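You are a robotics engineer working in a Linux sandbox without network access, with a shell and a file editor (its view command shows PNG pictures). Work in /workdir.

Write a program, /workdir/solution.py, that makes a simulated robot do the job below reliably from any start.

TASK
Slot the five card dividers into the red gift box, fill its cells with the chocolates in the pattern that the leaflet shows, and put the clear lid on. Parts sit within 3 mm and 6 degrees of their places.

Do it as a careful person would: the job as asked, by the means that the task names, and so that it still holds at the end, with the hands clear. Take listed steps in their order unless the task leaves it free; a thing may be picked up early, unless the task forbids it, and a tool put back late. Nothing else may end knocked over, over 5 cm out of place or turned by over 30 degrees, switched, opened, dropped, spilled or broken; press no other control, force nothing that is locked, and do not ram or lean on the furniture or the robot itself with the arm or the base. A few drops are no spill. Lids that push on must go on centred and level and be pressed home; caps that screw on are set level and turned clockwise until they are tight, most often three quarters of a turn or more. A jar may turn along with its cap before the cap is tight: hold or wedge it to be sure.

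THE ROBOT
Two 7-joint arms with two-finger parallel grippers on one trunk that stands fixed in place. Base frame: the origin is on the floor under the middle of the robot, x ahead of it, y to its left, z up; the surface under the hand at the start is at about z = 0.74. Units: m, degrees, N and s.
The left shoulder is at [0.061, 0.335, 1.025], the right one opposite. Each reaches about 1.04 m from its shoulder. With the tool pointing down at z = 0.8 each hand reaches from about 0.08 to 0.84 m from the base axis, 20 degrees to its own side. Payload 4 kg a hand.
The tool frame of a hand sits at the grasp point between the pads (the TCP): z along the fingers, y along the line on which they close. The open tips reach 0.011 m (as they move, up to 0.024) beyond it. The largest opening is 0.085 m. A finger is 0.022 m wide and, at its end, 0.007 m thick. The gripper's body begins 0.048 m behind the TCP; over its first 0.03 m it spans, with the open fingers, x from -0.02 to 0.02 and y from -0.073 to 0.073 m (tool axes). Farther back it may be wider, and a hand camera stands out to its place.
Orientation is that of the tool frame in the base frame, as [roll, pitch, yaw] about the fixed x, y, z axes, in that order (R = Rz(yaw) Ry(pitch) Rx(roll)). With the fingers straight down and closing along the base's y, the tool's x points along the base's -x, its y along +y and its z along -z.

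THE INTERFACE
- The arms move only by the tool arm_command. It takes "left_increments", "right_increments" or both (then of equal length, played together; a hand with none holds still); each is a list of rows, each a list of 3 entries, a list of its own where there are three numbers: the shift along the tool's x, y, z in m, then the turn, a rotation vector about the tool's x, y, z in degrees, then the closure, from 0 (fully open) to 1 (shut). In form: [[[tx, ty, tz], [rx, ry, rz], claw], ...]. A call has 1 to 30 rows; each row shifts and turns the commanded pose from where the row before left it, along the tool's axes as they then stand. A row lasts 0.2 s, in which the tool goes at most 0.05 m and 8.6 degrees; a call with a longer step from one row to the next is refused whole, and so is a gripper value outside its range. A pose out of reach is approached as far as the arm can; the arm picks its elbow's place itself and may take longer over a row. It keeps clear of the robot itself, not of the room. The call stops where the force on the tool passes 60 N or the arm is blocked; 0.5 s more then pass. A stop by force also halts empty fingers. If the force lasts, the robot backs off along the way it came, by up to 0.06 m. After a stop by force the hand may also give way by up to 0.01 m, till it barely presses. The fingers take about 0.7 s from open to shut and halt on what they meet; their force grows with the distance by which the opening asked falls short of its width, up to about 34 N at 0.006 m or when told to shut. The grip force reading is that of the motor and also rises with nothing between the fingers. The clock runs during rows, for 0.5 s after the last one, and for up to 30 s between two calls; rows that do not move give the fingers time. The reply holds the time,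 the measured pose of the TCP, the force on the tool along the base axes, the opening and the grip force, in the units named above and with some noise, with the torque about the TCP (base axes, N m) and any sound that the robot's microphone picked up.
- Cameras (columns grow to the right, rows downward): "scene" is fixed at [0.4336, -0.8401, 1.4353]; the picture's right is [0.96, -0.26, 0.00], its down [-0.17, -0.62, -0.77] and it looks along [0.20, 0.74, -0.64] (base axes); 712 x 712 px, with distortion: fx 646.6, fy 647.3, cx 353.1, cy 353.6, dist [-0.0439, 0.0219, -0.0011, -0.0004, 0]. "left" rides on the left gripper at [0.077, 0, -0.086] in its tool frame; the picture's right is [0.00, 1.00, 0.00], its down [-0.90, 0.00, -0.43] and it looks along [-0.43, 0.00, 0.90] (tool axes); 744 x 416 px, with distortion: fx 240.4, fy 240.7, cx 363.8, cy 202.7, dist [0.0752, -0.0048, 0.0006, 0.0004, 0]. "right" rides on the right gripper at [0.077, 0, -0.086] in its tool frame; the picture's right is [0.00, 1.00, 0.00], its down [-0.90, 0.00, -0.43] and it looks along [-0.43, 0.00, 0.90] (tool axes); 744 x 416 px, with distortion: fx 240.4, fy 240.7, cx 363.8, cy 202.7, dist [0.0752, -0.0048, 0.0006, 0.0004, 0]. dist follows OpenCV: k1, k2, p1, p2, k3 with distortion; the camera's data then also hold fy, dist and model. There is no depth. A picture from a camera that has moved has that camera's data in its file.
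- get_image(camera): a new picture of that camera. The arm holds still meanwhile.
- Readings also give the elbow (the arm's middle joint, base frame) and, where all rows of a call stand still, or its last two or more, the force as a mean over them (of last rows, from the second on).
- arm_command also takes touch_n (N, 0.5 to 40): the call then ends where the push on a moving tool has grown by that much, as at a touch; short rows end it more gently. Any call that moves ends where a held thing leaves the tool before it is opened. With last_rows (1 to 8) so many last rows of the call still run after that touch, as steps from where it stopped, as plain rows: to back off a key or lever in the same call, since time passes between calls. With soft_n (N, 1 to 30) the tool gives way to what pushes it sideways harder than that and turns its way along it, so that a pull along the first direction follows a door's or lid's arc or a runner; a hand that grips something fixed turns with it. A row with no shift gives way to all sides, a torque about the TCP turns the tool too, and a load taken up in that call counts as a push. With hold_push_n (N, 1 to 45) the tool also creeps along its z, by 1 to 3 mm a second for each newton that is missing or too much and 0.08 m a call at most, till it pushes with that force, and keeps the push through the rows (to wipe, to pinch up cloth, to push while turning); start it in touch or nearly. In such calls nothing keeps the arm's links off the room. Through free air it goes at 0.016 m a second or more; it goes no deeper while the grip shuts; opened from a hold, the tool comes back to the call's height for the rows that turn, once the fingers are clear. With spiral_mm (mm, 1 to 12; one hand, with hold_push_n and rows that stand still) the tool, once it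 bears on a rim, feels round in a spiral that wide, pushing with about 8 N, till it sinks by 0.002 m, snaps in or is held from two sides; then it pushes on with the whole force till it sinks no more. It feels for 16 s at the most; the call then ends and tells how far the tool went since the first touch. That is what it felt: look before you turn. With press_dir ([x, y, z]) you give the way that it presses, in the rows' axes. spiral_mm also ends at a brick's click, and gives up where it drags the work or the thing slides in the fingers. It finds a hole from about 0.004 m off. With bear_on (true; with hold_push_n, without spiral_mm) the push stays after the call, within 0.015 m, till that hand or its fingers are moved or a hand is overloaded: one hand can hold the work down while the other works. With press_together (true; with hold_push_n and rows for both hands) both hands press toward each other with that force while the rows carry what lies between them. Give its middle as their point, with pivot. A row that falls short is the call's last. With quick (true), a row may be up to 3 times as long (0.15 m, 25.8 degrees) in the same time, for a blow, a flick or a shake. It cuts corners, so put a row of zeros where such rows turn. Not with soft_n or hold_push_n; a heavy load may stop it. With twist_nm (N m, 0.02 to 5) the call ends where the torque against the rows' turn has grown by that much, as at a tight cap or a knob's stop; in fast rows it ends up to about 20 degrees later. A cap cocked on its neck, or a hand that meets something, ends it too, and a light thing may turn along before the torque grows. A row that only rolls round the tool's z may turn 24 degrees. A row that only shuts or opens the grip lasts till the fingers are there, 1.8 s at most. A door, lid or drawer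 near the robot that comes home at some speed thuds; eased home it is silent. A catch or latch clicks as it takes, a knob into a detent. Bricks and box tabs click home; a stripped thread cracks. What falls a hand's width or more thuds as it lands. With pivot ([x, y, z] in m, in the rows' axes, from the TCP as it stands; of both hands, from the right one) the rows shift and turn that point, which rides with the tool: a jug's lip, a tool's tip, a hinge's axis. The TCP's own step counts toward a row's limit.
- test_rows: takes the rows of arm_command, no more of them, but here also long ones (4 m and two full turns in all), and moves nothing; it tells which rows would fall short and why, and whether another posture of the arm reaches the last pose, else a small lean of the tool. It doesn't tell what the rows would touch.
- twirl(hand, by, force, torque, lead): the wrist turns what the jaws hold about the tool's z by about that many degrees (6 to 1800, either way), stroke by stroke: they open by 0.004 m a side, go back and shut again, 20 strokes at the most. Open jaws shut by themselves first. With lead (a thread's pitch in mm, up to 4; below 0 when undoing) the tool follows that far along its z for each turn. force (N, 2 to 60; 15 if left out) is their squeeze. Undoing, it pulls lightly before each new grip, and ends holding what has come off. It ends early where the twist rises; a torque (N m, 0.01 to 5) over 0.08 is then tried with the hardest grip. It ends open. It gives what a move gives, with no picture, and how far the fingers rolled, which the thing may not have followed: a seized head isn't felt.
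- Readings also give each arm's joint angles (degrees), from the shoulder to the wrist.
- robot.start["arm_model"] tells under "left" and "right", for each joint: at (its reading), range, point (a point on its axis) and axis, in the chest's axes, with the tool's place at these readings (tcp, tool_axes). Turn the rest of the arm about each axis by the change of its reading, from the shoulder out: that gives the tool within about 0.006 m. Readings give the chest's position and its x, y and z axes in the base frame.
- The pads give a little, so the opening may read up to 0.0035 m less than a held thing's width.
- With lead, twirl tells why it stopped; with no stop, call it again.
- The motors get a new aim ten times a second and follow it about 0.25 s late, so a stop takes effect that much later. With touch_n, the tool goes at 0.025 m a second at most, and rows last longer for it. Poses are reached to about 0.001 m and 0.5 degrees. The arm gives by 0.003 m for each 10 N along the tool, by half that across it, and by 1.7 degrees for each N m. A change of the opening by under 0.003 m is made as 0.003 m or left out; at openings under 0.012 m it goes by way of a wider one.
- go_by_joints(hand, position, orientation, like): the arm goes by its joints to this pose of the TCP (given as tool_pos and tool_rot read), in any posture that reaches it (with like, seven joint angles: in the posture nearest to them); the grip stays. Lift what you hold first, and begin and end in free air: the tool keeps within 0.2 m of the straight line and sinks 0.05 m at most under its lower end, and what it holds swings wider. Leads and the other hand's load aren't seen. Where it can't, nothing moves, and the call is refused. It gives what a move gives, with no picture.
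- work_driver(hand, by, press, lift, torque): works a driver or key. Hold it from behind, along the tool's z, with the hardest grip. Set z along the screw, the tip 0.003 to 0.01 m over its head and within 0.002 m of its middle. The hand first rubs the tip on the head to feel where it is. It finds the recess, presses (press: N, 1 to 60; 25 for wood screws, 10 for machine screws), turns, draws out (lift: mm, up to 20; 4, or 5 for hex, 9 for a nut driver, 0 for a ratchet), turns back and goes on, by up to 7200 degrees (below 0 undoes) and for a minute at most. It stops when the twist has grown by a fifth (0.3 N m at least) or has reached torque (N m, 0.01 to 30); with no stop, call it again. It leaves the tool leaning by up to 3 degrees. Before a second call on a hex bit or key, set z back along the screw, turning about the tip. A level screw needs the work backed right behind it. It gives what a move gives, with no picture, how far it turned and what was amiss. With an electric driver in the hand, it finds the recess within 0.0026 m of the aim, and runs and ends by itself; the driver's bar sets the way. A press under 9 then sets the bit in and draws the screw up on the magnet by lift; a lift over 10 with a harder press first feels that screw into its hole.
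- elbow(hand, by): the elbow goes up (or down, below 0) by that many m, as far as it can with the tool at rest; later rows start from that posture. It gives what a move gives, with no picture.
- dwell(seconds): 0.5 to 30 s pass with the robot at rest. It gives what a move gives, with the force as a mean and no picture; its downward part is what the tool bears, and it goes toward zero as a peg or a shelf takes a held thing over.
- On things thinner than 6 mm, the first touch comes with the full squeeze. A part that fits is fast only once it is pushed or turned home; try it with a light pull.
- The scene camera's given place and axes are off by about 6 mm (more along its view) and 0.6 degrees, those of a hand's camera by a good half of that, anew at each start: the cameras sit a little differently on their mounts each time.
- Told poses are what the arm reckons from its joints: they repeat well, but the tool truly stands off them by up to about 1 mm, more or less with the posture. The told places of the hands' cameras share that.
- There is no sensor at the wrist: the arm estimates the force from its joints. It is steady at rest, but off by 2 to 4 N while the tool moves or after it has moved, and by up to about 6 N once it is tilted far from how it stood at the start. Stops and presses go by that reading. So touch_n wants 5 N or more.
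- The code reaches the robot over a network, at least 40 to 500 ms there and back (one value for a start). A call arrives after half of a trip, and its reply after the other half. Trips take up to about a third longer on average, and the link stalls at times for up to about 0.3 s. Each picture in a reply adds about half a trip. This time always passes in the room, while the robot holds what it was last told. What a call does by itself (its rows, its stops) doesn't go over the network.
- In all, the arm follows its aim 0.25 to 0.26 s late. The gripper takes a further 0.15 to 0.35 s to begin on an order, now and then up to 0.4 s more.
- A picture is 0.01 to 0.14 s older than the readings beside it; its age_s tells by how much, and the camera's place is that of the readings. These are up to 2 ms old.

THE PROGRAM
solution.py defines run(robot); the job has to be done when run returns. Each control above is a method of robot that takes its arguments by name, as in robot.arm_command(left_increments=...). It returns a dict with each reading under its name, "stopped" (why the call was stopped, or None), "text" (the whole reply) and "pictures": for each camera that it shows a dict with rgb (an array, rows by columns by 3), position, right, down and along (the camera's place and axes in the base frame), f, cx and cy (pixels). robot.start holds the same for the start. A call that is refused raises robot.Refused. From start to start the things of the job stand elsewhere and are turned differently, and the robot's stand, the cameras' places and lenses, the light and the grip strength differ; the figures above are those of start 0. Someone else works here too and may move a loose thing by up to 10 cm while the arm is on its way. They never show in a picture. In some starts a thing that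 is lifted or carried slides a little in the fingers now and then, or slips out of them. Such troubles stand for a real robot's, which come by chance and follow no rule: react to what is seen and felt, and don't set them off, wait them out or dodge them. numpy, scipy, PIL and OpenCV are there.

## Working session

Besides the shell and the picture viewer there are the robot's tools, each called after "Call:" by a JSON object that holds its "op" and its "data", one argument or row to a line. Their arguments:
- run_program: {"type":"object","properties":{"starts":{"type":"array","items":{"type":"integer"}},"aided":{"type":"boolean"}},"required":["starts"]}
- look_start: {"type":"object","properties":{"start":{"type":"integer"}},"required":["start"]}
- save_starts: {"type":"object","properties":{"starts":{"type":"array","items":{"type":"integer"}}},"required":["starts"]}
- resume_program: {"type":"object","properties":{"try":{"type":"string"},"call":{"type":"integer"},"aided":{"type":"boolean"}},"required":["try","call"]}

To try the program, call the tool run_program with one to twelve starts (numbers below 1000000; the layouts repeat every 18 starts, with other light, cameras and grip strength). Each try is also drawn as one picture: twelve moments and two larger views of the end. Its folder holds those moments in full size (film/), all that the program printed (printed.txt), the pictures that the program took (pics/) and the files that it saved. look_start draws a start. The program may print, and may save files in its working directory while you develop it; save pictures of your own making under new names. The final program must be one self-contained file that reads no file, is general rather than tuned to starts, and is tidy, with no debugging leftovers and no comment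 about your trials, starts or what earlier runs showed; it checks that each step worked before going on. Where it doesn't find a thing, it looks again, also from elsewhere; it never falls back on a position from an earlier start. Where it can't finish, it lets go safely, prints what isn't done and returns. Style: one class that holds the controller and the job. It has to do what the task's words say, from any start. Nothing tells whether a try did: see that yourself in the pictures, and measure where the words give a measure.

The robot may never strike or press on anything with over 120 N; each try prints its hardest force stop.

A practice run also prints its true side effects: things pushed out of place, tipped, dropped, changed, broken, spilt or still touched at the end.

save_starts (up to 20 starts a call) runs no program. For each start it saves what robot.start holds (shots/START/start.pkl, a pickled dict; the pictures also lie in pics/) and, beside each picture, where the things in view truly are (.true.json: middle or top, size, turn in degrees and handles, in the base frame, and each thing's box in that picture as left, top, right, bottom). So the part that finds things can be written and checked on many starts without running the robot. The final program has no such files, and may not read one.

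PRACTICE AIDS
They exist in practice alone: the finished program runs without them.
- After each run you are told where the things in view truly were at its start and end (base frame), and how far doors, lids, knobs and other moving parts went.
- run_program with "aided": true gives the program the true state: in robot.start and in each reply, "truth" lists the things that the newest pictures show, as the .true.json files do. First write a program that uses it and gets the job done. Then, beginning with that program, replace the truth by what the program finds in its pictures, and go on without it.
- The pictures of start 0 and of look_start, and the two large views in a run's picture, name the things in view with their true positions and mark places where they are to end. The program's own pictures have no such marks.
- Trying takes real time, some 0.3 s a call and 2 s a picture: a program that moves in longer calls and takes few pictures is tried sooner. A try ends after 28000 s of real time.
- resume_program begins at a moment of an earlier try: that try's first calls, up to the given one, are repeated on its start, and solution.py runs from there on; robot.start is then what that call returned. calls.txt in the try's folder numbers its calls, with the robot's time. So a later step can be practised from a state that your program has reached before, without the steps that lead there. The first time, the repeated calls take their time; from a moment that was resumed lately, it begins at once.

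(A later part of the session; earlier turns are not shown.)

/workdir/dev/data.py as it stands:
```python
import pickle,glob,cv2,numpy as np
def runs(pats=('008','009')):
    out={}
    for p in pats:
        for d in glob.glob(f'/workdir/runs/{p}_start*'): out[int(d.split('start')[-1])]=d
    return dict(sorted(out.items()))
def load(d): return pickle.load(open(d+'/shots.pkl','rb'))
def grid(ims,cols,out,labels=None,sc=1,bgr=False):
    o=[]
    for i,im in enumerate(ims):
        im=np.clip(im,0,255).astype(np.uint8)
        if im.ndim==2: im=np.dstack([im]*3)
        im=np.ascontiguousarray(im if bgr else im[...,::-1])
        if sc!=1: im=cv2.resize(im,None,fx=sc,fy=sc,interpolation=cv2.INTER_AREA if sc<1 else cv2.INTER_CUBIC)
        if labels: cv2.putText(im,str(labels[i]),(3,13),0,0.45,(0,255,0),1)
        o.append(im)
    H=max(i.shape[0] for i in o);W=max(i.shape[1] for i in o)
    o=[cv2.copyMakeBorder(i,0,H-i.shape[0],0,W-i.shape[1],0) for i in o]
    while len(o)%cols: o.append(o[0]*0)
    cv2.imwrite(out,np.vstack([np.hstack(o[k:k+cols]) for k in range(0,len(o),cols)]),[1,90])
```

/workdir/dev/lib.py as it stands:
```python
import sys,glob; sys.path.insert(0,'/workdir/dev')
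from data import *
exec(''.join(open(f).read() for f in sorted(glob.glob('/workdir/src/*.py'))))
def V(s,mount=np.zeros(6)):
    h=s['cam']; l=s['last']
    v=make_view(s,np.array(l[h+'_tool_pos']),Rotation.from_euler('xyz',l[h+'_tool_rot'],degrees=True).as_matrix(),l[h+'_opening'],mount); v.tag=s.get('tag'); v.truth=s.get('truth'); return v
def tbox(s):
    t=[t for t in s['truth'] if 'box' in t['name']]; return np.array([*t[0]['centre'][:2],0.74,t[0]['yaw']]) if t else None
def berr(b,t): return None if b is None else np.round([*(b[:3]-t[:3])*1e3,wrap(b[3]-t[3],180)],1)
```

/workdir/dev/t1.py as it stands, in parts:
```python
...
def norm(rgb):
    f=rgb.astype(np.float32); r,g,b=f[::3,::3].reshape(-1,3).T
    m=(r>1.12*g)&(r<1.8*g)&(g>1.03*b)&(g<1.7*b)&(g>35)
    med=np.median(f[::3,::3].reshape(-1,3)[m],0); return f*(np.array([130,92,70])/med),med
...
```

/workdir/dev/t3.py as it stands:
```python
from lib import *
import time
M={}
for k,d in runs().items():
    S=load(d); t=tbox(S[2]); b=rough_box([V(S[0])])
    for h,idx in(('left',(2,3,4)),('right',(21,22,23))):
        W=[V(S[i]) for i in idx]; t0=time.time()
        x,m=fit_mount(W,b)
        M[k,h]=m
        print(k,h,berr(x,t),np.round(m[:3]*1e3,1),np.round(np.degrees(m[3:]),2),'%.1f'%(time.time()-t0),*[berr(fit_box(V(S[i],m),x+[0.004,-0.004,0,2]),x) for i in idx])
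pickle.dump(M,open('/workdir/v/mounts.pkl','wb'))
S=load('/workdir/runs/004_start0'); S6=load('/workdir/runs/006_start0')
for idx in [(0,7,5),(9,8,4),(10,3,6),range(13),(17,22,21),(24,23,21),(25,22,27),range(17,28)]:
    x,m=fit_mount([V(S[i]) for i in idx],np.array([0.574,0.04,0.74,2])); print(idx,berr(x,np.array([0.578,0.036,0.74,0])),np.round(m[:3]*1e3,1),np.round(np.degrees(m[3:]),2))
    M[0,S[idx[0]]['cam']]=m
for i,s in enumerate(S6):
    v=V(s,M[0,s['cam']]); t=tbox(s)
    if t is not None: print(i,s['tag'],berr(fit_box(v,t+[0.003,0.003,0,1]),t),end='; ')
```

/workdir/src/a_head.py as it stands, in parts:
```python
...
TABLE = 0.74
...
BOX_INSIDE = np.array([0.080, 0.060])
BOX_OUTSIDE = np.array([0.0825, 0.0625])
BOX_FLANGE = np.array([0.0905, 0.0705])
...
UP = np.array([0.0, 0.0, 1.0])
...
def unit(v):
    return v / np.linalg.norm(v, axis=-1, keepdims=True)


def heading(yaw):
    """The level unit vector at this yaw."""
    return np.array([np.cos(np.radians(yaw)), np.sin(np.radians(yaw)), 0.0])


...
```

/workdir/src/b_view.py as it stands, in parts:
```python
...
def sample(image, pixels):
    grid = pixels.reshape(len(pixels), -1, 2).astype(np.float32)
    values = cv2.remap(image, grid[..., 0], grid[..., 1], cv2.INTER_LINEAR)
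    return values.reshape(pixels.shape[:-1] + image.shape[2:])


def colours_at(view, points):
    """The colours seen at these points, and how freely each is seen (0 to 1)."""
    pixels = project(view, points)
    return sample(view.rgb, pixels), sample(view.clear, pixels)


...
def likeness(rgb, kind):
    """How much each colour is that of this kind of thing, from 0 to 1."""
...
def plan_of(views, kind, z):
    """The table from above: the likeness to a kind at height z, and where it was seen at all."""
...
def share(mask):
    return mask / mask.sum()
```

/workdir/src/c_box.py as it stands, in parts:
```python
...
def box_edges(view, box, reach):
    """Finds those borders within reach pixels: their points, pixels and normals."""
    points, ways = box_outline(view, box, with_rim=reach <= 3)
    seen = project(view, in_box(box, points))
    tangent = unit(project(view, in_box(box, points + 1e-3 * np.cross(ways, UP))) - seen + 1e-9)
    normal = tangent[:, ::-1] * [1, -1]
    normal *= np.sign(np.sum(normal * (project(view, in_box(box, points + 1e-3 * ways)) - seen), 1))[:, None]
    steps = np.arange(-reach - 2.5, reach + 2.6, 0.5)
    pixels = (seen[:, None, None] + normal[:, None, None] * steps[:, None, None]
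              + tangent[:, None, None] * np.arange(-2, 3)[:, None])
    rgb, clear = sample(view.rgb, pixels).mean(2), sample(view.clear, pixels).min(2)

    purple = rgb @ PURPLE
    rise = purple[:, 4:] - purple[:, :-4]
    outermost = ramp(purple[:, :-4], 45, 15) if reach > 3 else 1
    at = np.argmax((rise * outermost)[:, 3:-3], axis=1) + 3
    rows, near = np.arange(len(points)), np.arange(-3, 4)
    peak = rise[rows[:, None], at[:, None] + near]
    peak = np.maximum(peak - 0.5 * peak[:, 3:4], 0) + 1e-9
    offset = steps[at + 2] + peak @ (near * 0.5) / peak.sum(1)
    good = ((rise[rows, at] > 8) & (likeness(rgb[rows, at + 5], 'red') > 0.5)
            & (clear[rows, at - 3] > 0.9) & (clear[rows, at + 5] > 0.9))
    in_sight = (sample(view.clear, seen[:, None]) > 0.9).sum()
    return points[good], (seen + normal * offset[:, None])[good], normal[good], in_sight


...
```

View /workdir/v/a.png

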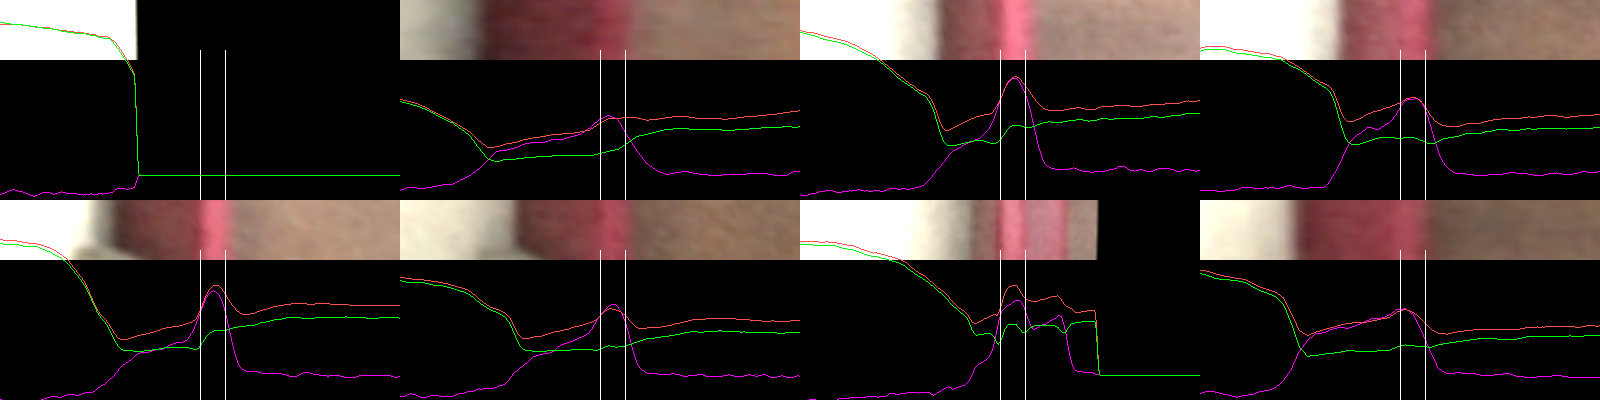

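```bash
cd /workdir && sed -i 's/BOX_OUTSIDE = np.array(\[0.0825, 0.0625\])/BOX_OUTSIDE = np.array([0.0827, 0.0627])/' src/a_head.py && sed -i 's/    offset = steps\[at + 2\] + peak @ (near \* 0.5) \/ peak.sum(1)/    offset = steps[at + 2] + peak @ (near * 0.5) \/ peak.sum(1) + 0.45    # blur widens the narrow rim/' src/c_box.py && cd dev && python3 t3.py | cut -c1-200 | awk 'NR%2==1 || NR>22'
cat > ../src/d_choc.py <<'E'
# ---------------------------------------------------------------- chocolates

def dome(radius, shoulder, top, squareness=2.0):
    """A profile of (radius, height) pairs in mm: an upright side, rounded off from the shoulder on."""
    t = np.linspace(0, np.pi / 2, 7)
    rounded = np.clip([np.cos(t), np.sin(t)], 0, 1) ** (2 / squareness)
    return [(radius, 0), *zip(radius * rounded[0], shoulder + (top - shoulder) * rounded[1])]


def lathe(profile):
    """The points of a turned profile, about the middle of a chocolate."""
    return np.array([heading(a) * r + UP * h for r, h in profile for a in range(0, 360, 15)]) / 1e3 - UP * MIDDLE


MIDDLE, RADIUS = 0.0115, 0.0137
BODY = {'dark': lathe(dome(13.7, 12, 23.5)), 'gold': lathe(dome(13.3, 13, 23, 2.6)),
        'pink': lathe([(13.6, 0), (13.6, 18.5), (12, 20.3)]),
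        'white': lathe([(13, 8.5)] + dome(13.3, 11, 24.2)[1:])}
BERRY = lathe([(4.2, 20.3), (3, 22)])
CUP = lathe([(11, 0), (13.4, 8.5)])
PATCH_STEP = 0.0005
LEANS = np.array([heading(a) * np.sin(t) + UP * np.cos(t) for t in np.radians(np.arange(0, 181, 15))
                  for a in np.linspace(0, 360, max(1, int(24 * np.sin(t))), endpoint=False)])


def rough_chocolates(views):
    """Everything in these pictures that may be a chocolate, the likeliest first."""
    span = np.arange(-13, 14) * PLAN_STEP
    away = np.hypot(*np.meshgrid(span, span))
    found = []
    for view, kind in product(views, BODY):
        plan, seen = plan_of([view], kind, TABLE + 0.017)
        core, ring = (cv2.filter2D(np.dstack([plan, seen]), -1, np.float32(share(mask)))
                      for mask in (away < 0.011, abs(away - 0.023) < 0.003))
        score = (core[..., 0] - 2 * ring[..., 0]) * (ring[..., 1] > 0.75) * (core[..., 1] > 0.95)
        peaks = (score > 0.35) & (score == cv2.dilate(score, np.ones((13, 13))))
        for row, col in np.argwhere(peaks):
            weights = plan[max(row - 9, 0):row + 10, max(col - 9, 0):col + 10]
            places = PLAN[max(row - 9, 0):row + 10, max(col - 9, 0):col + 10]
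            middle = np.append(np.tensordot(weights, places, 2) / weights.sum(), TABLE + 0.017)
            found.append(SimpleNamespace(kind=kind, middle=middle, score=score[row, col] * unit(view.eye - middle)[2]))
    kept = []
    for spot in sorted(found, key=lambda spot: -spot.score):
        if all(np.linalg.norm(spot.middle - other.middle) > 0.022 for other in kept):
            kept.append(spot)
    return kept


def chocolate_patch(view, kind, middle, reach):
    """A square-on close-up round a point: evidence for the body, for its outline and for a berry."""
    sight = unit(middle - view.eye)
    across = unit(np.cross(view.axes[:, 1], sight))
    axes = np.column_stack([across, np.cross(sight, across), sight])
    half = 40 + round(reach / PATCH_STEP)
    grid = np.dstack(np.meshgrid(*[np.arange(-half, half + 1) * PATCH_STEP] * 2))
    rgb, clear = colours_at(view, middle + grid @ axes[:, :2].T)
    body = likeness(rgb, kind)
    if kind == 'dark':
        body = cv2.morphologyEx(body, cv2.MORPH_CLOSE, np.ones((7, 7)))
    smooth = cv2.GaussianBlur(np.log(rgb + 25), (0, 0), 1.0)
    outward = unit(grid + 1e-9)
    slope = np.gradient(smooth, axis=1) * outward[..., :1] + np.gradient(smooth, axis=0) * outward[..., 1:]
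    outline = np.linalg.norm(slope, axis=-1)
    outline /= np.maximum(cv2.dilate(outline, np.ones((7, 7))), 0.08)
    berry = (likeness(rgb, 'berry') - 0.15) * (kind == 'pink')
    evidence = np.dstack([2 * body - 1, outline - 0.4, berry]) * clear[..., None]
    return np.float32(evidence), axes, np.linalg.norm(middle - view.eye)


def chocolate_stencil(kind, axis, axes, distance):
    """What that evidence should be for a chocolate whose top points along axis."""
    side = unit(np.cross(axis, [1.0, 0.013, 0.007]))
    turn = np.column_stack([side, np.cross(axis, side), axis]).T @ axes
    facing = -turn[2, 2]

    def drawn(part):
        q = part @ turn
        hull = cv2.convexHull(np.int32((q[:, :2] / (1 + q[:, 2:] / distance) / PATCH_STEP * 0.985 + 40) * 16))
        return cv2.fillConvexPoly(np.zeros((81, 81), np.float32), hull, 1, shift=4)

    body = drawn(BODY[kind])
    if kind == 'white' and facing < 0:
        body *= 1 - drawn(CUP)
    outline = np.hypot(*np.gradient(body))
    berry = drawn(BERRY) * (facing > 0.05)
    return np.dstack([body, 4 * outline, 3 * berry]) / np.float32(np.pi * (RADIUS / PATCH_STEP) ** 2)


def match_chocolate(views, kind, middle, leans, shifts):
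    """The best score and middle for each lean, among the shifts of the given middle."""
    reach = np.linalg.norm(shifts, axis=1).max() + PATCH_STEP
    scores = np.zeros((len(leans), len(shifts)))
    for view in views:
        evidence, axes, distance = chocolate_patch(view, kind, middle, reach)
        pixels = (shifts @ axes[:, :2] / PATCH_STEP + (len(evidence) - 81) / 2)[:, None]
        for row, axis in zip(scores, leans):
            answer = cv2.matchTemplate(evidence, chocolate_stencil(kind, axis, axes, distance), cv2.TM_CCORR)
            row += sample(answer, pixels)[:, 0] / len(views)
    return scores.max(1), middle + shifts[scores.argmax(1)]


def lattice(reach, step, axes=np.eye(3)):
    span = np.arange(-round(reach / step), round(reach / step) + 1) * step
    return np.array(list(product(span, repeat=len(axes)))) @ axes


def fit_chocolate(views, kind, middle):
    """The middle, axis and score of a chocolate that several pictures show near this point."""
    for reach, step in ((0.014, 0.001), (0.004, 0.0005)):
        middle = match_chocolate(views, kind, middle, [UP], lattice(reach, step))[1][0]
    scores, middles = match_chocolate(views, kind, middle, LEANS, lattice(0.005, 0.0005))
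    best = np.argmax(scores)
    leans = np.vstack([UP, unit(LEANS[best] + lattice(0.15, 0.15))])
    middle = middles[best]
    scores, middles = match_chocolate(views, kind, middle, leans, lattice(0.003, 0.00025))
    best = np.argmax(scores)
    return SimpleNamespace(kind=kind, middle=middles[best], axis=leans[best], score=scores[best], up=scores[0], upm=middles[0])


E
cat > t6.py <<'E'
from lib import *
import time
M=pickle.load(open('/workdir/v/mounts.pkl','rb'))
KN={'dark':'dark','raspberry':'pink','white':'white','gold':'gold'}
for k,d in runs().items():
    S=load(d); W=[V(s,M[k,'right']) for s in S[9:21]]
    T={}
    for s in S[9:21]:
        for t in s['truth']:
            if t['name'].split()[0] in KN: T[(t['name'],tuple(np.round(t['centre'],2)))]=t
    t0=time.time(); C=rough_chocolates(W[:2]); dt=time.time()-t0
    out=[];used=set()
    for t in T.values():
        c=min(C,key=lambda c:np.linalg.norm(c.middle-t['centre'])); e=np.linalg.norm((c.middle-t['centre'])[:2])
        if e<0.02 and c.kind==KN[t['name'].split()[0]]: used.add(id(c)); out.append('%s%.1f/%d'%(c.kind[0],c.score,e*1e3))
        else: out.append('MISS %s %s'%(t['name'][:4],t['centre']))
    print(k,'%.1f'%dt,*out); print('     other',*['%s%.1f(%.2f %.2f)'%(c.kind[0],c.score,*c.middle[:2]) for c in C if id(c) not in used])
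E
python3 t6.py
```

```text
0 left [-0.  -0.6  0.  -0.7] [ 0.6 -0.6  1.5] [-0.2   0.1   0.04] 0.2 [-0.2 -0.1 -0.2 -0.1] [0.2 0.2 0.4 0.2] [-0.  -0.2 -0.1 -0.2]
1 left [ 0.1 -1.2  0.  -1. ] [ 4.8 -2.8 -0.1] [0.26 0.11 0.02] 0.2 [-0.   0.  -0.3 -0. ] [ 0.1 -0.   0.3  0. ] [-0.1  0.   0.1  0. ]
2 left [-0.8  0.9 -0.  -0.1] [-1.3  4.5 -2.4] [ 0.05 -0.12 -0.05] 0.2 [-0.2 -0.1 -0.2  0. ] [ 0.   0.3 -0.2  0. ] [ 0.1 -0.2  0.2 -0. ]
4 left [-0.4 -0.  -0.  -0.4] [ 2.8  3.1 -3. ] [-0.31  0.28  0.12] 0.2 [-0.1  0.   0.1 -0. ] [ 0.1 -0.1 -0.4 -0. ] [-0.1 -0.   0.1  0. ]
6 left [-0.7  0.5 -0.   0.1] [  0.8   2.4 -11.8] [-0.04 -0.03 -0.02] 0.2 [-0.2 -0.1 -0.4 -0. ] [0.2 0.4 0.  0. ] [ 0.  -0.2  0.1 -0. ]
8 left [-0.7 -0.5 -0.   0.5] [-2.1  1.9 -3.5] [-0.21  0.17  0.1 ] 0.2 [-0.  0.  0.  0.] [ 0.  -0.  -0.2 -0. ] [-0.  -0.   0.1  0. ]
11 left [-0.1 -0.1 -0.   0.2] [  1.6   3.7 -13.6] [-0.41  0.29  0.13] 0.3 [ 0.  -0.2 -0.3 -0. ] [-0.2  0.2  0.1  0. ] [ 0.2 -0.  -0.1 -0. ]
12 left [-0.8 -0.3 -0.   0.1] [ 3.1 -1.9 -3.5] [-0.31  0.2   0.07] 0.3 [-0.   0.   0.2 -0. ] [ 0.1 -0.  -0.3  0. ] [-0.1  0.   0.   0. ]
13 left [ 0.1 -0.2  0.  -0.1] [ 2.7 -0.8  1.9] [ 0.17 -0.37 -0.2 ] 0.2 [ 0.1 -0.  -0.1  0. ] [-0.1 -0.1  0.  -0. ] [ 0.   0.2  0.2 -0. ]
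14 left [-0.9 -1.3 -0.  -0.3] [0.4 3.5 1.3] [0.07 0.42 0.2 ] 0.2 [-0.1 -0.   0.1  0. ] [ 0.   0.  -0.1 -0. ] [ 0. -0. -0. -0.]
17 left [-0.1 -0.  -0.  -0.4] [ 1.2  0.8 -8.7] [-0.14 -0.15 -0.08] 0.2 [ 0.   0.1 -0.1 -0. ] [ 0.1 -0.1 -0.3  0.1] [-0.1  0.   0.1 -0. ]
(0, 7, 5) [-0.1 -0.7 -0.  -0.7] [ 0.2 -1.1  1.4] [-0.11  0.26 -0.06]
(9, 8, 4) [-0.1 -1.5 -0.  -0.8] [ 0.4 -0.6  1.8] [-0.02  0.13 -0.07]
(10, 3, 6) [-0.5 -0.4 -0.  -0.7] [ 0.4 -0.9  1.6] [-0.22  0.23 -0.04]
range(0, 13) [-0.1 -0.6 -0.  -0.3] [-0.1 -0.7  1.7] [-0.15  0.36 -0.43]
(17, 22, 21) [ 0.3 -0.2 -0.  -0.6] [ 1.   3.5 -6.9] [-0.26  0.15  0.07]
(24, 23, 21) [-0.7 -0.6 -0.  -0.6] [ 1.4  2.7 -7.2] [-0.22  0.21  0.13]
(25, 22, 27) [-0.4 -0.2 -0.  -0.5] [ 1.9  3.1 -7. ] [-0.26  0.09 -0.01]
range(17, 28) [-0.4 -0.1 -0.  -0.4] [ 1.7  3.2 -7.2] [-0.25  0.15 -0.09]
0 held [-0.5 -0.3 -0.2 -0.3]; 1 side [ 0.5 -0.7  0.5 -0.3]; 2 after [ 0.1 -0.4 -0.7 -0.2]; 3 after [-0.4 -0.1 -0.9 -0.1]; 4 held [-0.6 -0.3  0.5  0.1]; 5 side [ 0.1 -0.9  0.7 -0.3]; 6 after [ 0.2 -1.1
0 0.7 d0.7/8 d0.6/0 d0.6/8 d0.5/0 p0.8/3 p0.8/3 p0.7/4 p0.8/3 w0.9/2 w0.7/4
     other g0.8(0.53 -0.08) g0.8(0.46 -0.16) p0.6(0.61 -0.03) p0.5(0.65 -0.03) p0.5(0.65 0.09) w0.5(0.87 -0.25) w0.5(0.85 -0.20) p0.5(0.50 -0.03) w0.5(0.98 -0.19) w0.4(0.84 -0.42) p0.4(0.99 -0.17) p0.4(1.02 -0.20) w0.4(0.89 -0.43) w0.4(0.98 -0.15) p0.4(0.66 0.04) p0.4(0.89 -0.22) w0.4(0.99 -0.28) p0.4(0.55 -0.03) w0.3(0.85 -0.46) w0.3(0.64 0.07) p0.3(0.75 0.18) p0.3(0.85 0.19) p0.3(0.49 0.01) p0.3(0.49 0.05) w0.3(0.99 -0.33) w0.3(1.00 -0.43) p0.3(0.53 0.10) p0.3(0.50 0.09) p0.3(0.57 0.10) p0.3(0.83 -0.23) w0.3(1.02 -0.17) w0.3(0.99 -0.47) p0.2(0.80 0.21) w0.2(1.03 -0.35) w0.2(0.89 -0.47) g0.2(1.02 -0.42)
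1 0.6 d0.6/1 d0.7/10 d0.7/6 d0.5/9 p1.0/1 p0.8/2 p0.9/3 p0.8/2 w0.7/5 w1.0/1
     other g0.9(0.66 -0.22) g0.9(0.57 -0.33) w0.5(0.92 -0.17) p0.5(0.66 0.15) w0.5(0.89 -0.13) w0.5(0.88 -0.34) p0.4(0.94 -0.14) w0.4(1.05 -0.47) w0.4(0.93 -0.35) p0.4(0.70 0.12) w0.4(0.89 -0.39) p0.4(0.52 0.05) p0.4(0.87 0.09) p0.4(0.87 -0.15) p0.4(0.60 -0.02) p0.3(0.63 0.17) w0.3(0.93 -0.40) d0.3(0.65 -0.55) p0.3(0.89 0.19) w0.3(1.05 -0.24) p0.3(0.88 -0.11) w0.3(0.89 -0.17) p0.2(0.92 -0.11) d0.2(0.32 -0.55) d0.2(0.53 -0.55) w0.2(1.04 -0.51) w0.2(1.05 -0.34) d0.2(0.98 -0.55) d0.2(0.88 -0.55) d0.2(0.85 -0.55) w0.2(1.05 -0.38)
2 0.5 d0.7/8 d0.7/2 d0.6/2 d0.6/6 p0.9/1 p0.9/4 p0.9/1 p0.8/1 w0.9/2 w0.8/2 g0.8/4
     other g0.8(0.54 -0.08) p0.6(0.62 -0.01) w0.5(0.94 -0.18) w0.5(0.90 -0.35) p0.5(0.66 0.12) w0.4(0.91 -0.14) p0.4(0.72 0.06) p0.4(0.96 -0.15) w0.4(0.95 -0.36) g0.4(0.64 0.22) w0.4(0.92 -0.39) g0.4(0.70 0.24) p0.4(0.86 0.13) p0.4(0.71 -0.00) p0.3(0.56 -0.00) p0.3(0.69 0.12) g0.3(0.58 0.21) p0.3(0.86 0.23) w0.3(0.95 -0.41) p0.3(0.55 0.04) p0.3(0.56 0.11) p0.3(0.89 -0.16) p0.3(0.59 0.12) p0.3(0.55 0.07) p0.3(0.67 -0.01) w0.3(0.95 -0.14) w0.3(0.91 -0.18) p0.3(0.72 0.02) g0.3(0.61 0.22) d0.3(0.68 -0.60) g0.2(0.67 0.24)
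4 0.5 d0.6/3 d0.6/1 MISS dark [0.459, 0.223, 0.752] d0.6/8 p0.8/2 p0.9/3 p0.9/1 p0.9/4 w0.9/1 w0.9/3 MISS rasp [0.641, -0.16, 0.763]
     other g0.8(0.64 0.03) g0.7(0.76 -0.25) w0.5(0.83 -0.27) p0.5(0.59 0.22) w0.5(0.99 -0.38) w0.5(0.87 -0.09) p0.5(0.89 -0.06) w0.4(1.03 -0.15) w0.4(0.84 -0.31) w0.4(0.84 -0.05) w0.4(0.88 -0.27) p0.4(0.99 0.03) w0.4(0.98 0.00) p0.4(1.02 0.01) w0.4(1.02 -0.43) w0.4(0.88 -0.32) p0.3(0.82 -0.08) w0.3(0.99 -0.24) w0.3(0.99 -0.28) p0.3(0.54 0.22) p0.3(0.53 0.05) p0.3(0.83 0.21) d0.3(0.47 0.20) p0.3(0.63 0.22) p0.3(0.81 0.31) g0.3(1.01 -0.22) p0.3(1.04 0.09) p0.3(0.52 0.11) p0.3(0.52 0.14) p0.3(0.52 0.20) g0.3(0.68 0.29) p0.2(0.65 0.19) w0.2(1.03 -0.39) w0.2(1.03 0.04) p0.2(0.84 0.28)
6 0.5 d0.4/18 d0.6/13 d0.6/12 d0.6/11 p0.4/1 p0.7/1 p0.9/1 p1.0/0 w0.7/2 w0.9/4
     other g0.8(0.50 -0.05) g0.7(0.67 -0.35) p0.6(0.41 -0.00) w0.5(0.88 -0.33) w0.5(0.90 -0.12) p0.5(0.52 0.00) p0.5(0.45 0.13) w0.5(0.93 -0.16) w0.4(1.04 -0.46) p0.4(0.52 0.13) w0.4(0.93 -0.34) w0.4(0.90 -0.38) p0.4(0.49 0.00) p0.4(0.95 -0.13) w0.4(0.93 -0.39) p0.3(0.88 -0.15) p0.3(0.45 -0.00) w0.3(1.05 -0.37) p0.3(0.79 0.29) w0.3(0.90 -0.16) w0.3(1.05 -0.22) w0.2(1.05 -0.33) d0.2(0.91 -0.56)
8 0.5 d0.6/9 d0.6/10 d0.7/2 d0.7/7 p0.7/1 p0.7/1 p0.9/0 p0.8/2 w0.5/4 w0.9/3 g0.7/4
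     other g0.8(0.47 -0.27) w0.5(0.85 -0.30) p0.5(0.54 -0.16) w0.5(0.88 -0.35) p0.5(1.04 -0.27) p0.4(0.53 -0.01) p0.4(0.66 -0.15) p0.4(1.00 -0.30) p0.4(0.89 -0.33) p0.4(1.03 -0.34) p0.4(0.58 -0.16) p0.4(0.74 0.03) g0.4(0.72 0.19) g0.4(0.66 0.16) w0.4(0.85 -0.51) p0.3(0.84 0.05) w0.3(0.89 -0.53) g0.3(0.57 0.23) p0.3(0.83 -0.33) g0.3(0.60 0.15) p0.3(0.63 0.01) w0.3(1.00 -0.27) p0.3(0.53 -0.04) w0.3(1.01 -0.41) w0.3(1.03 -0.31) p0.3(0.66 -0.13) p0.3(0.59 0.00) w0.3(0.88 -0.31) p0.3(0.66 -0.08) g0.3(0.63 0.16) w0.3(0.85 -0.56) p0.3(0.65 -0.04) g0.3(0.60 0.24) w0.3(0.85 -0.34) p0.3(0.83 -0.29) p0.3(0.77 0.03) w0.3(0.91 -0.58) w0.2(1.04 -0.40) g0.2(0.69 0.19) g0.2(0.63 0.25) w0.2(1.00 -0.46) g0.2(0.69 0.27)
11 0.6 d0.7/5 d0.6/5 d0.7/1 d0.6/0 p0.9/2 p0.7/5 p0.9/1 p0.8/5 w0.9/1 w0.7/4
     other g0.9(0.62 -0.22) g0.8(0.72 -0.35) w0.5(0.89 -0.20) p0.5(0.63 0.01) p0.5(0.67 0.09) w0.4(0.85 -0.37) w0.4(0.87 -0.16) w0.4(0.90 -0.38) p0.4(1.04 -0.14) p0.4(0.91 -0.18) w0.4(1.05 -0.37) w0.4(0.85 -0.42) p0.4(0.54 -0.02) p0.4(0.69 0.03) d0.4(1.05 -0.54) w0.4(1.01 -0.13) w0.4(0.90 -0.16) w0.3(0.89 -0.43) p0.3(0.50 0.08) p0.3(0.92 0.11) w0.3(1.01 -0.28) w0.3(1.01 -0.52) p0.3(0.66 0.02) p0.3(0.84 -0.19) p0.3(0.52 0.02) p0.3(0.86 0.19) p0.3(0.58 -0.02) d0.3(0.65 -0.09) w0.3(1.02 -0.22) p0.3(0.66 0.13) p0.3(0.51 0.06) w0.3(1.01 -0.42) p0.3(0.85 -0.15) p0.3(0.69 0.05) w0.3(1.04 -0.28) p0.3(0.53 0.10) w0.3(1.02 -0.38) w0.3(1.05 -0.42) w0.3(1.04 -0.10) p0.2(0.62 0.14) p0.2(0.90 0.17) g0.2(0.72 0.23) w0.2(1.04 -0.23) w0.2(1.04 -0.50)
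12 0.6 d0.5/6 d0.6/12 d0.5/1 d0.6/12 p0.8/7 p0.9/2 p0.9/0 p0.7/1 w0.9/1 w0.9/0
     other g0.8(0.53 -0.31) g0.6(0.80 -0.25) p0.5(0.63 -0.01) w0.5(0.89 -0.35) w0.5(0.92 -0.13) p0.5(0.96 -0.15) p0.5(0.65 0.16) w0.4(0.94 -0.17) p0.4(0.70 0.15) w0.4(0.95 -0.36) p0.4(0.70 -0.01) w0.4(0.91 -0.39) p0.4(0.58 -0.01) p0.3(0.65 -0.01) p0.3(0.61 0.16) p0.3(0.58 0.04) p0.3(0.58 0.14) p0.3(0.58 0.10) p0.3(0.89 -0.16) p0.3(0.90 0.27) w0.3(0.91 -0.18) d0.3(0.64 -0.55) w0.3(0.94 -0.41) d0.3(0.56 0.21) w0.3(0.95 -0.13) p0.3(0.71 0.03) p0.3(0.71 0.07) g0.3(0.65 0.21) p0.2(0.71 0.11) p0.2(0.80 0.30) d0.2(1.05 -0.45) p0.2(0.87 0.31)
13 0.6 d0.6/9 d0.6/10 d0.6/1 d0.7/9 p1.0/0 p0.9/1 p0.9/2 p0.9/4 w0.7/2 w0.7/3 g0.8/2
     other g0.7(0.66 -0.36) p0.5(0.56 0.17) w0.5(0.83 -0.35) w0.5(0.88 -0.18) p0.5(0.46 0.02) w0.5(0.87 -0.41) p0.5(0.56 -0.01) w0.5(0.87 -0.13) p0.4(0.90 -0.15) w0.4(1.00 -0.35) w0.4(0.83 -0.39) p0.4(0.60 0.15) w0.4(0.88 -0.36) p0.4(0.52 0.18) p0.4(0.71 0.13) w0.4(0.98 -0.48) w0.4(0.99 -0.25) g0.4(0.74 0.27) p0.3(0.81 0.14) w0.3(0.99 -0.39) g0.3(0.68 0.24) p0.3(0.49 0.01) p0.3(0.83 -0.16) p0.3(1.04 -0.09) w0.3(1.01 -0.19) p0.3(0.53 -0.00) g0.3(0.61 0.24) g0.2(0.64 0.25) g0.2(0.70 0.27) g0.2(1.02 -0.33)
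14 0.6 d0.7/2 d0.6/8 d0.7/5 d0.7/10 p0.8/1 p0.8/0 p0.9/2 p0.9/1 w0.6/1 w0.9/2
     other g0.9(0.66 -0.27) g0.9(0.54 -0.08) w0.6(0.86 -0.18) w0.5(0.82 -0.36) p0.5(0.88 -0.16) w0.5(0.84 -0.14) w0.4(0.87 -0.36) w0.4(1.01 -0.48) w0.4(0.98 -0.36) w0.4(0.99 -0.20) p0.4(0.67 0.11) p0.4(0.77 0.09) d0.4(0.77 -0.28) p0.4(1.03 -0.09) g0.4(0.75 0.24) w0.4(0.83 -0.40) w0.3(0.97 -0.25) p0.3(0.82 -0.17) g0.3(0.69 0.22) p0.3(1.04 -0.12) p0.3(0.44 0.10) g0.3(1.00 -0.34) w0.3(1.02 -0.27) w0.3(0.97 -0.40) w0.3(1.03 -0.19) g0.3(0.62 0.22) w0.3(1.02 -0.11) p0.3(0.49 0.20) w0.3(0.86 -0.41) p0.3(0.73 0.11) g0.3(1.04 -0.33) p0.3(0.51 0.13) g0.3(0.65 0.23) g0.3(1.05 -0.44) d0.2(0.68 -0.60) w0.2(0.60 0.24) p0.2(0.87 -0.13) w0.2(0.72 0.28) w0.2(1.02 -0.07) w0.2(0.69 0.27) w0.2(1.02 -0.39) g0.2(0.71 0.25) w0.2(1.03 -0.41)
17 0.6 d0.6/4 d0.7/8 d0.7/2 d0.7/3 p0.8/1 p0.9/1 p1.0/1 p0.9/6 w1.0/0 w0.9/1 g0.9/2
     other g0.8(0.74 -0.06) w0.6(0.82 -0.28) w0.5(0.87 -0.10) p0.5(0.54 0.19) p0.5(0.89 -0.07) w0.5(0.97 -0.39) w0.4(0.98 -0.26) w0.4(0.86 -0.33) p0.4(1.00 0.01) w0.4(0.85 -0.07) p0.4(0.50 0.19) w0.4(0.87 -0.29) w0.4(0.82 -0.32) p0.4(1.04 0.07) w0.4(0.99 -0.46) w0.4(0.98 -0.16) p0.4(0.48 0.03) p0.4(0.82 -0.09) p0.3(0.59 0.03) p0.3(0.72 0.20) p0.3(0.58 0.20) g0.3(1.04 -0.33) p0.3(0.82 0.20) p0.3(0.48 0.06) d0.3(0.64 -0.55) w0.3(0.98 -0.01) d0.3(0.30 -0.55) w0.3(0.97 -0.30) g0.3(1.00 -0.24) p0.3(0.48 0.12) d0.3(0.84 -0.55) p0.3(0.47 0.15) w0.3(0.99 0.03) w0.3(1.02 -0.31) w0.2(1.02 -0.16) d0.2(0.53 -0.55) p0.2(0.78 0.21) w0.2(1.02 -0.26)
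```

```bash
cd /workdir/dev && cat > t7.py <<'E'
from lib import *
import time
from multiprocessing import Pool
cv2.setNumThreads(1)
M=pickle.load(open('/workdir/v/mounts.pkl','rb'))
KN={'dark':'dark','raspberry':'pink','white':'white','gold':'gold'}
def one(a):
    k,d=a; S=load(d); W=[V(s,M[k,'right']) for s in S[12:21]]; out=[]
    T={}
    for s in S[12:21]:
        for t in s['truth']:
            if t['name'].split()[0] in KN: T[(t['name'],tuple(np.round(t['centre'],2)))]=t
    T=list(T.values())
    for c in rough_chocolates([V(s,M[k,'right']) for s in S[9:11]]):
        if c.kind=='gold' and c.score>0.55 and all(np.linalg.norm(c.middle-t['centre'])>0.02 for t in T): T.append(dict(name='gold',centre=c.middle,tilt=-1))
    for t in T:
        c=np.array(t['centre']); kind=KN[t['name'].split()[0]]
        ok=[v for v in W if colours_at(v,(c+lattice(0.016,0.016))[:,None])[1].min()>0.9 and np.linalg.norm(v.eye-c)<0.27]
        ok.sort(key=lambda v:np.linalg.norm(v.eye-c)); ok=ok[:2]
        if len(ok)<2: continue
        t0=time.time(); f=fit_chocolate(ok,kind,c+[0.005,-0.004,0.004])
        out.append((kind,k,t['tilt'],np.degrees(np.arccos(f.axis[2])),f.score,f.up,(f.middle-c)*1e3,(f.upm-c)*1e3,time.time()-t0,f,ok))
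    return out
R=sum(Pool(2).map(one,list(runs().items())),[])
for kind in BODY:
    U=[r for r in R if r[0]==kind and r[2]==0]
    if U: print(kind,len(U),'tilt',np.percentile([r[3] for r in U],[50,90,100]).round(),'score',np.percentile([r[4] for r in U],[0,10,50]).round(2),'gain',np.percentile([r[4]-r[5] for r in U],[50,90,100]).round(3),'err',np.mean([r[7] for r in U],0).round(1),np.std([r[7] for r in U],0).round(1),np.abs([r[7] for r in U]).max(0).round(1),'t %.1f'%U[0][8])
ims=[];lab=[]
for r in R:
    if r[2]>0 or r[3]>22 or r[4]<0.7:
        print(r[0],r[1],r[2],'->%.0f %.2f gain %.3f'%(r[3],r[4],r[4]-r[5]),r[6].round(1))
        for v in r[10]:
            f=r[9]; e,axes,dist=chocolate_patch(v,r[0],f.middle,0.0); st=chocolate_stencil(r[0],f.axis,axes,dist)
            g=np.dstack(np.meshgrid(*[np.arange(-40,41)*PATCH_STEP]*2)); rgb=colours_at(v,f.middle+g@axes[:,:2].T)[0]
            o=(e[...,:1]*100+110)*np.ones(3); o[...,0]+=e[...,1]*80; o[st[...,1]>0]=o[st[...,1]>0]*0.6+[0,100,0]
            ims.append(np.vstack([rgb,o])); lab.append('%d %d>%d'%(r[1],r[2],r[3]))
grid(ims[:60],12,'/workdir/v/a.jpg',lab,1.6)
E
python3 t7.py
```

```text
dark 28 tilt [ 13.  85. 140.] score [0.21 0.38 0.72] gain [0.023 0.047 0.09 ] err [ 0.3  0.6 -0.3] [0.8 0.9 1.6] [2.5 3.5 4. ] t 1.1
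gold 3 tilt [ 0.  8. 10.] score [0.89 0.9  0.97] gain [0.    0.004 0.005] err [0.5 0.3 0.9] [0.  0.4 0.8] [0.5 0.8 2. ] t 1.1
pink 31 tilt [  0.   0. 117.] score [-0.2   1.12  1.31] gain [0.    0.    0.166] err [-0.3  1.   4.2] [1.6 3.9 4.7] [ 7.7 22.  30. ] t 1.1
white 17 tilt [ 14.  64. 122.] score [0.26 0.37 0.82] gain [0.006 0.08  0.235] err [0.2 0.3 2. ] [0.8 0.5 0.7] [1.  1.5 3.5] t 1.1
dark 0 0 ->82 0.21 gain 0.048 [ 0.3  0.3 -1. ]
dark 0 0 ->18 0.35 gain 0.049 [-1.  -1.   1.5]
white 0 0 ->28 0.79 gain 0.009 [-1.  0.  2.]
white 0 0 ->122 0.26 gain 0.132 [-1.  0.  2.]
gold 0 -1 ->90 1.02 gain 0.103 [ 1.   2.5 -4.5]
dark 1 0 ->26 0.55 gain 0.035 [-1.5 -0.5  0.5]
dark 1 0 ->68 1.13 gain 0.039 [-1.5  0.  -5.8]
white 1 125 ->123 0.31 gain 0.675 [-1.5  0.   1.5]
dark 2 0 ->11 0.53 gain 0.042 [-0.5  1.5  1.3]
pink 2 91 ->100 1.26 gain 0.225 [-0.8  0.5  3.8]
dark 4 0 ->103 0.24 gain 0.031 [ 0.   0.5 -0.5]
pink 4 0 ->117 -0.20 gain 0.166 [-8.7 22.  27.5]
white 4 0 ->18 0.67 gain 0.013 [0.5 0.5 2. ]
dark 6 0 ->90 0.69 gain 0.022 [-1.5 -0.5 -5.5]
dark 6 0 ->45 0.61 gain 0.046 [ 1.  -0.5 -6.2]
white 6 0 ->8 0.37 gain 0.006 [1.  0.5 1. ]
dark 8 33 ->160 1.14 gain 0.097 [  5.2  -0.5 -15. ]
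dark 11 0 ->140 0.73 gain 0.090 [-1.5  6.  -3.2]
dark 11 0 ->10 0.40 gain 0.040 [0.5 1.  1. ]
pink 11 37 ->33 1.35 gain 0.308 [1.  1.5 3. ]
white 11 0 ->117 0.38 gain 0.235 [0.2 0.2 5.5]
dark 12 30 ->70 0.83 gain 0.093 [ 1.  -2.8 -6.3]
dark 13 0 ->26 0.67 gain 0.030 [-0.5  3.5 -4. ]
dark 13 0 ->53 0.62 gain 0.023 [ 2.  -1.  -6.2]
dark 13 0 ->26 0.73 gain 0.045 [-1.5  1.5 -1.5]
white 13 0 ->0 0.61 gain 0.000 [0. 0. 2.]
gold 13 93 ->90 0.88 gain 0.142 [-1.3 -0.5  1.2]
gold 13 -1 ->58 0.95 gain 0.106 [-0.5 -1.5  0. ]
dark 17 0 ->0 0.60 gain 0.000 [1. 0. 2.]
dark 17 0 ->15 0.45 gain 0.046 [1.  0.5 1. ]
pink 17 31 ->33 1.44 gain 0.284 [2.  0.  2.5]
white 17 0 ->26 0.82 gain 0.046 [ 1.  -0.5  1.5]
```

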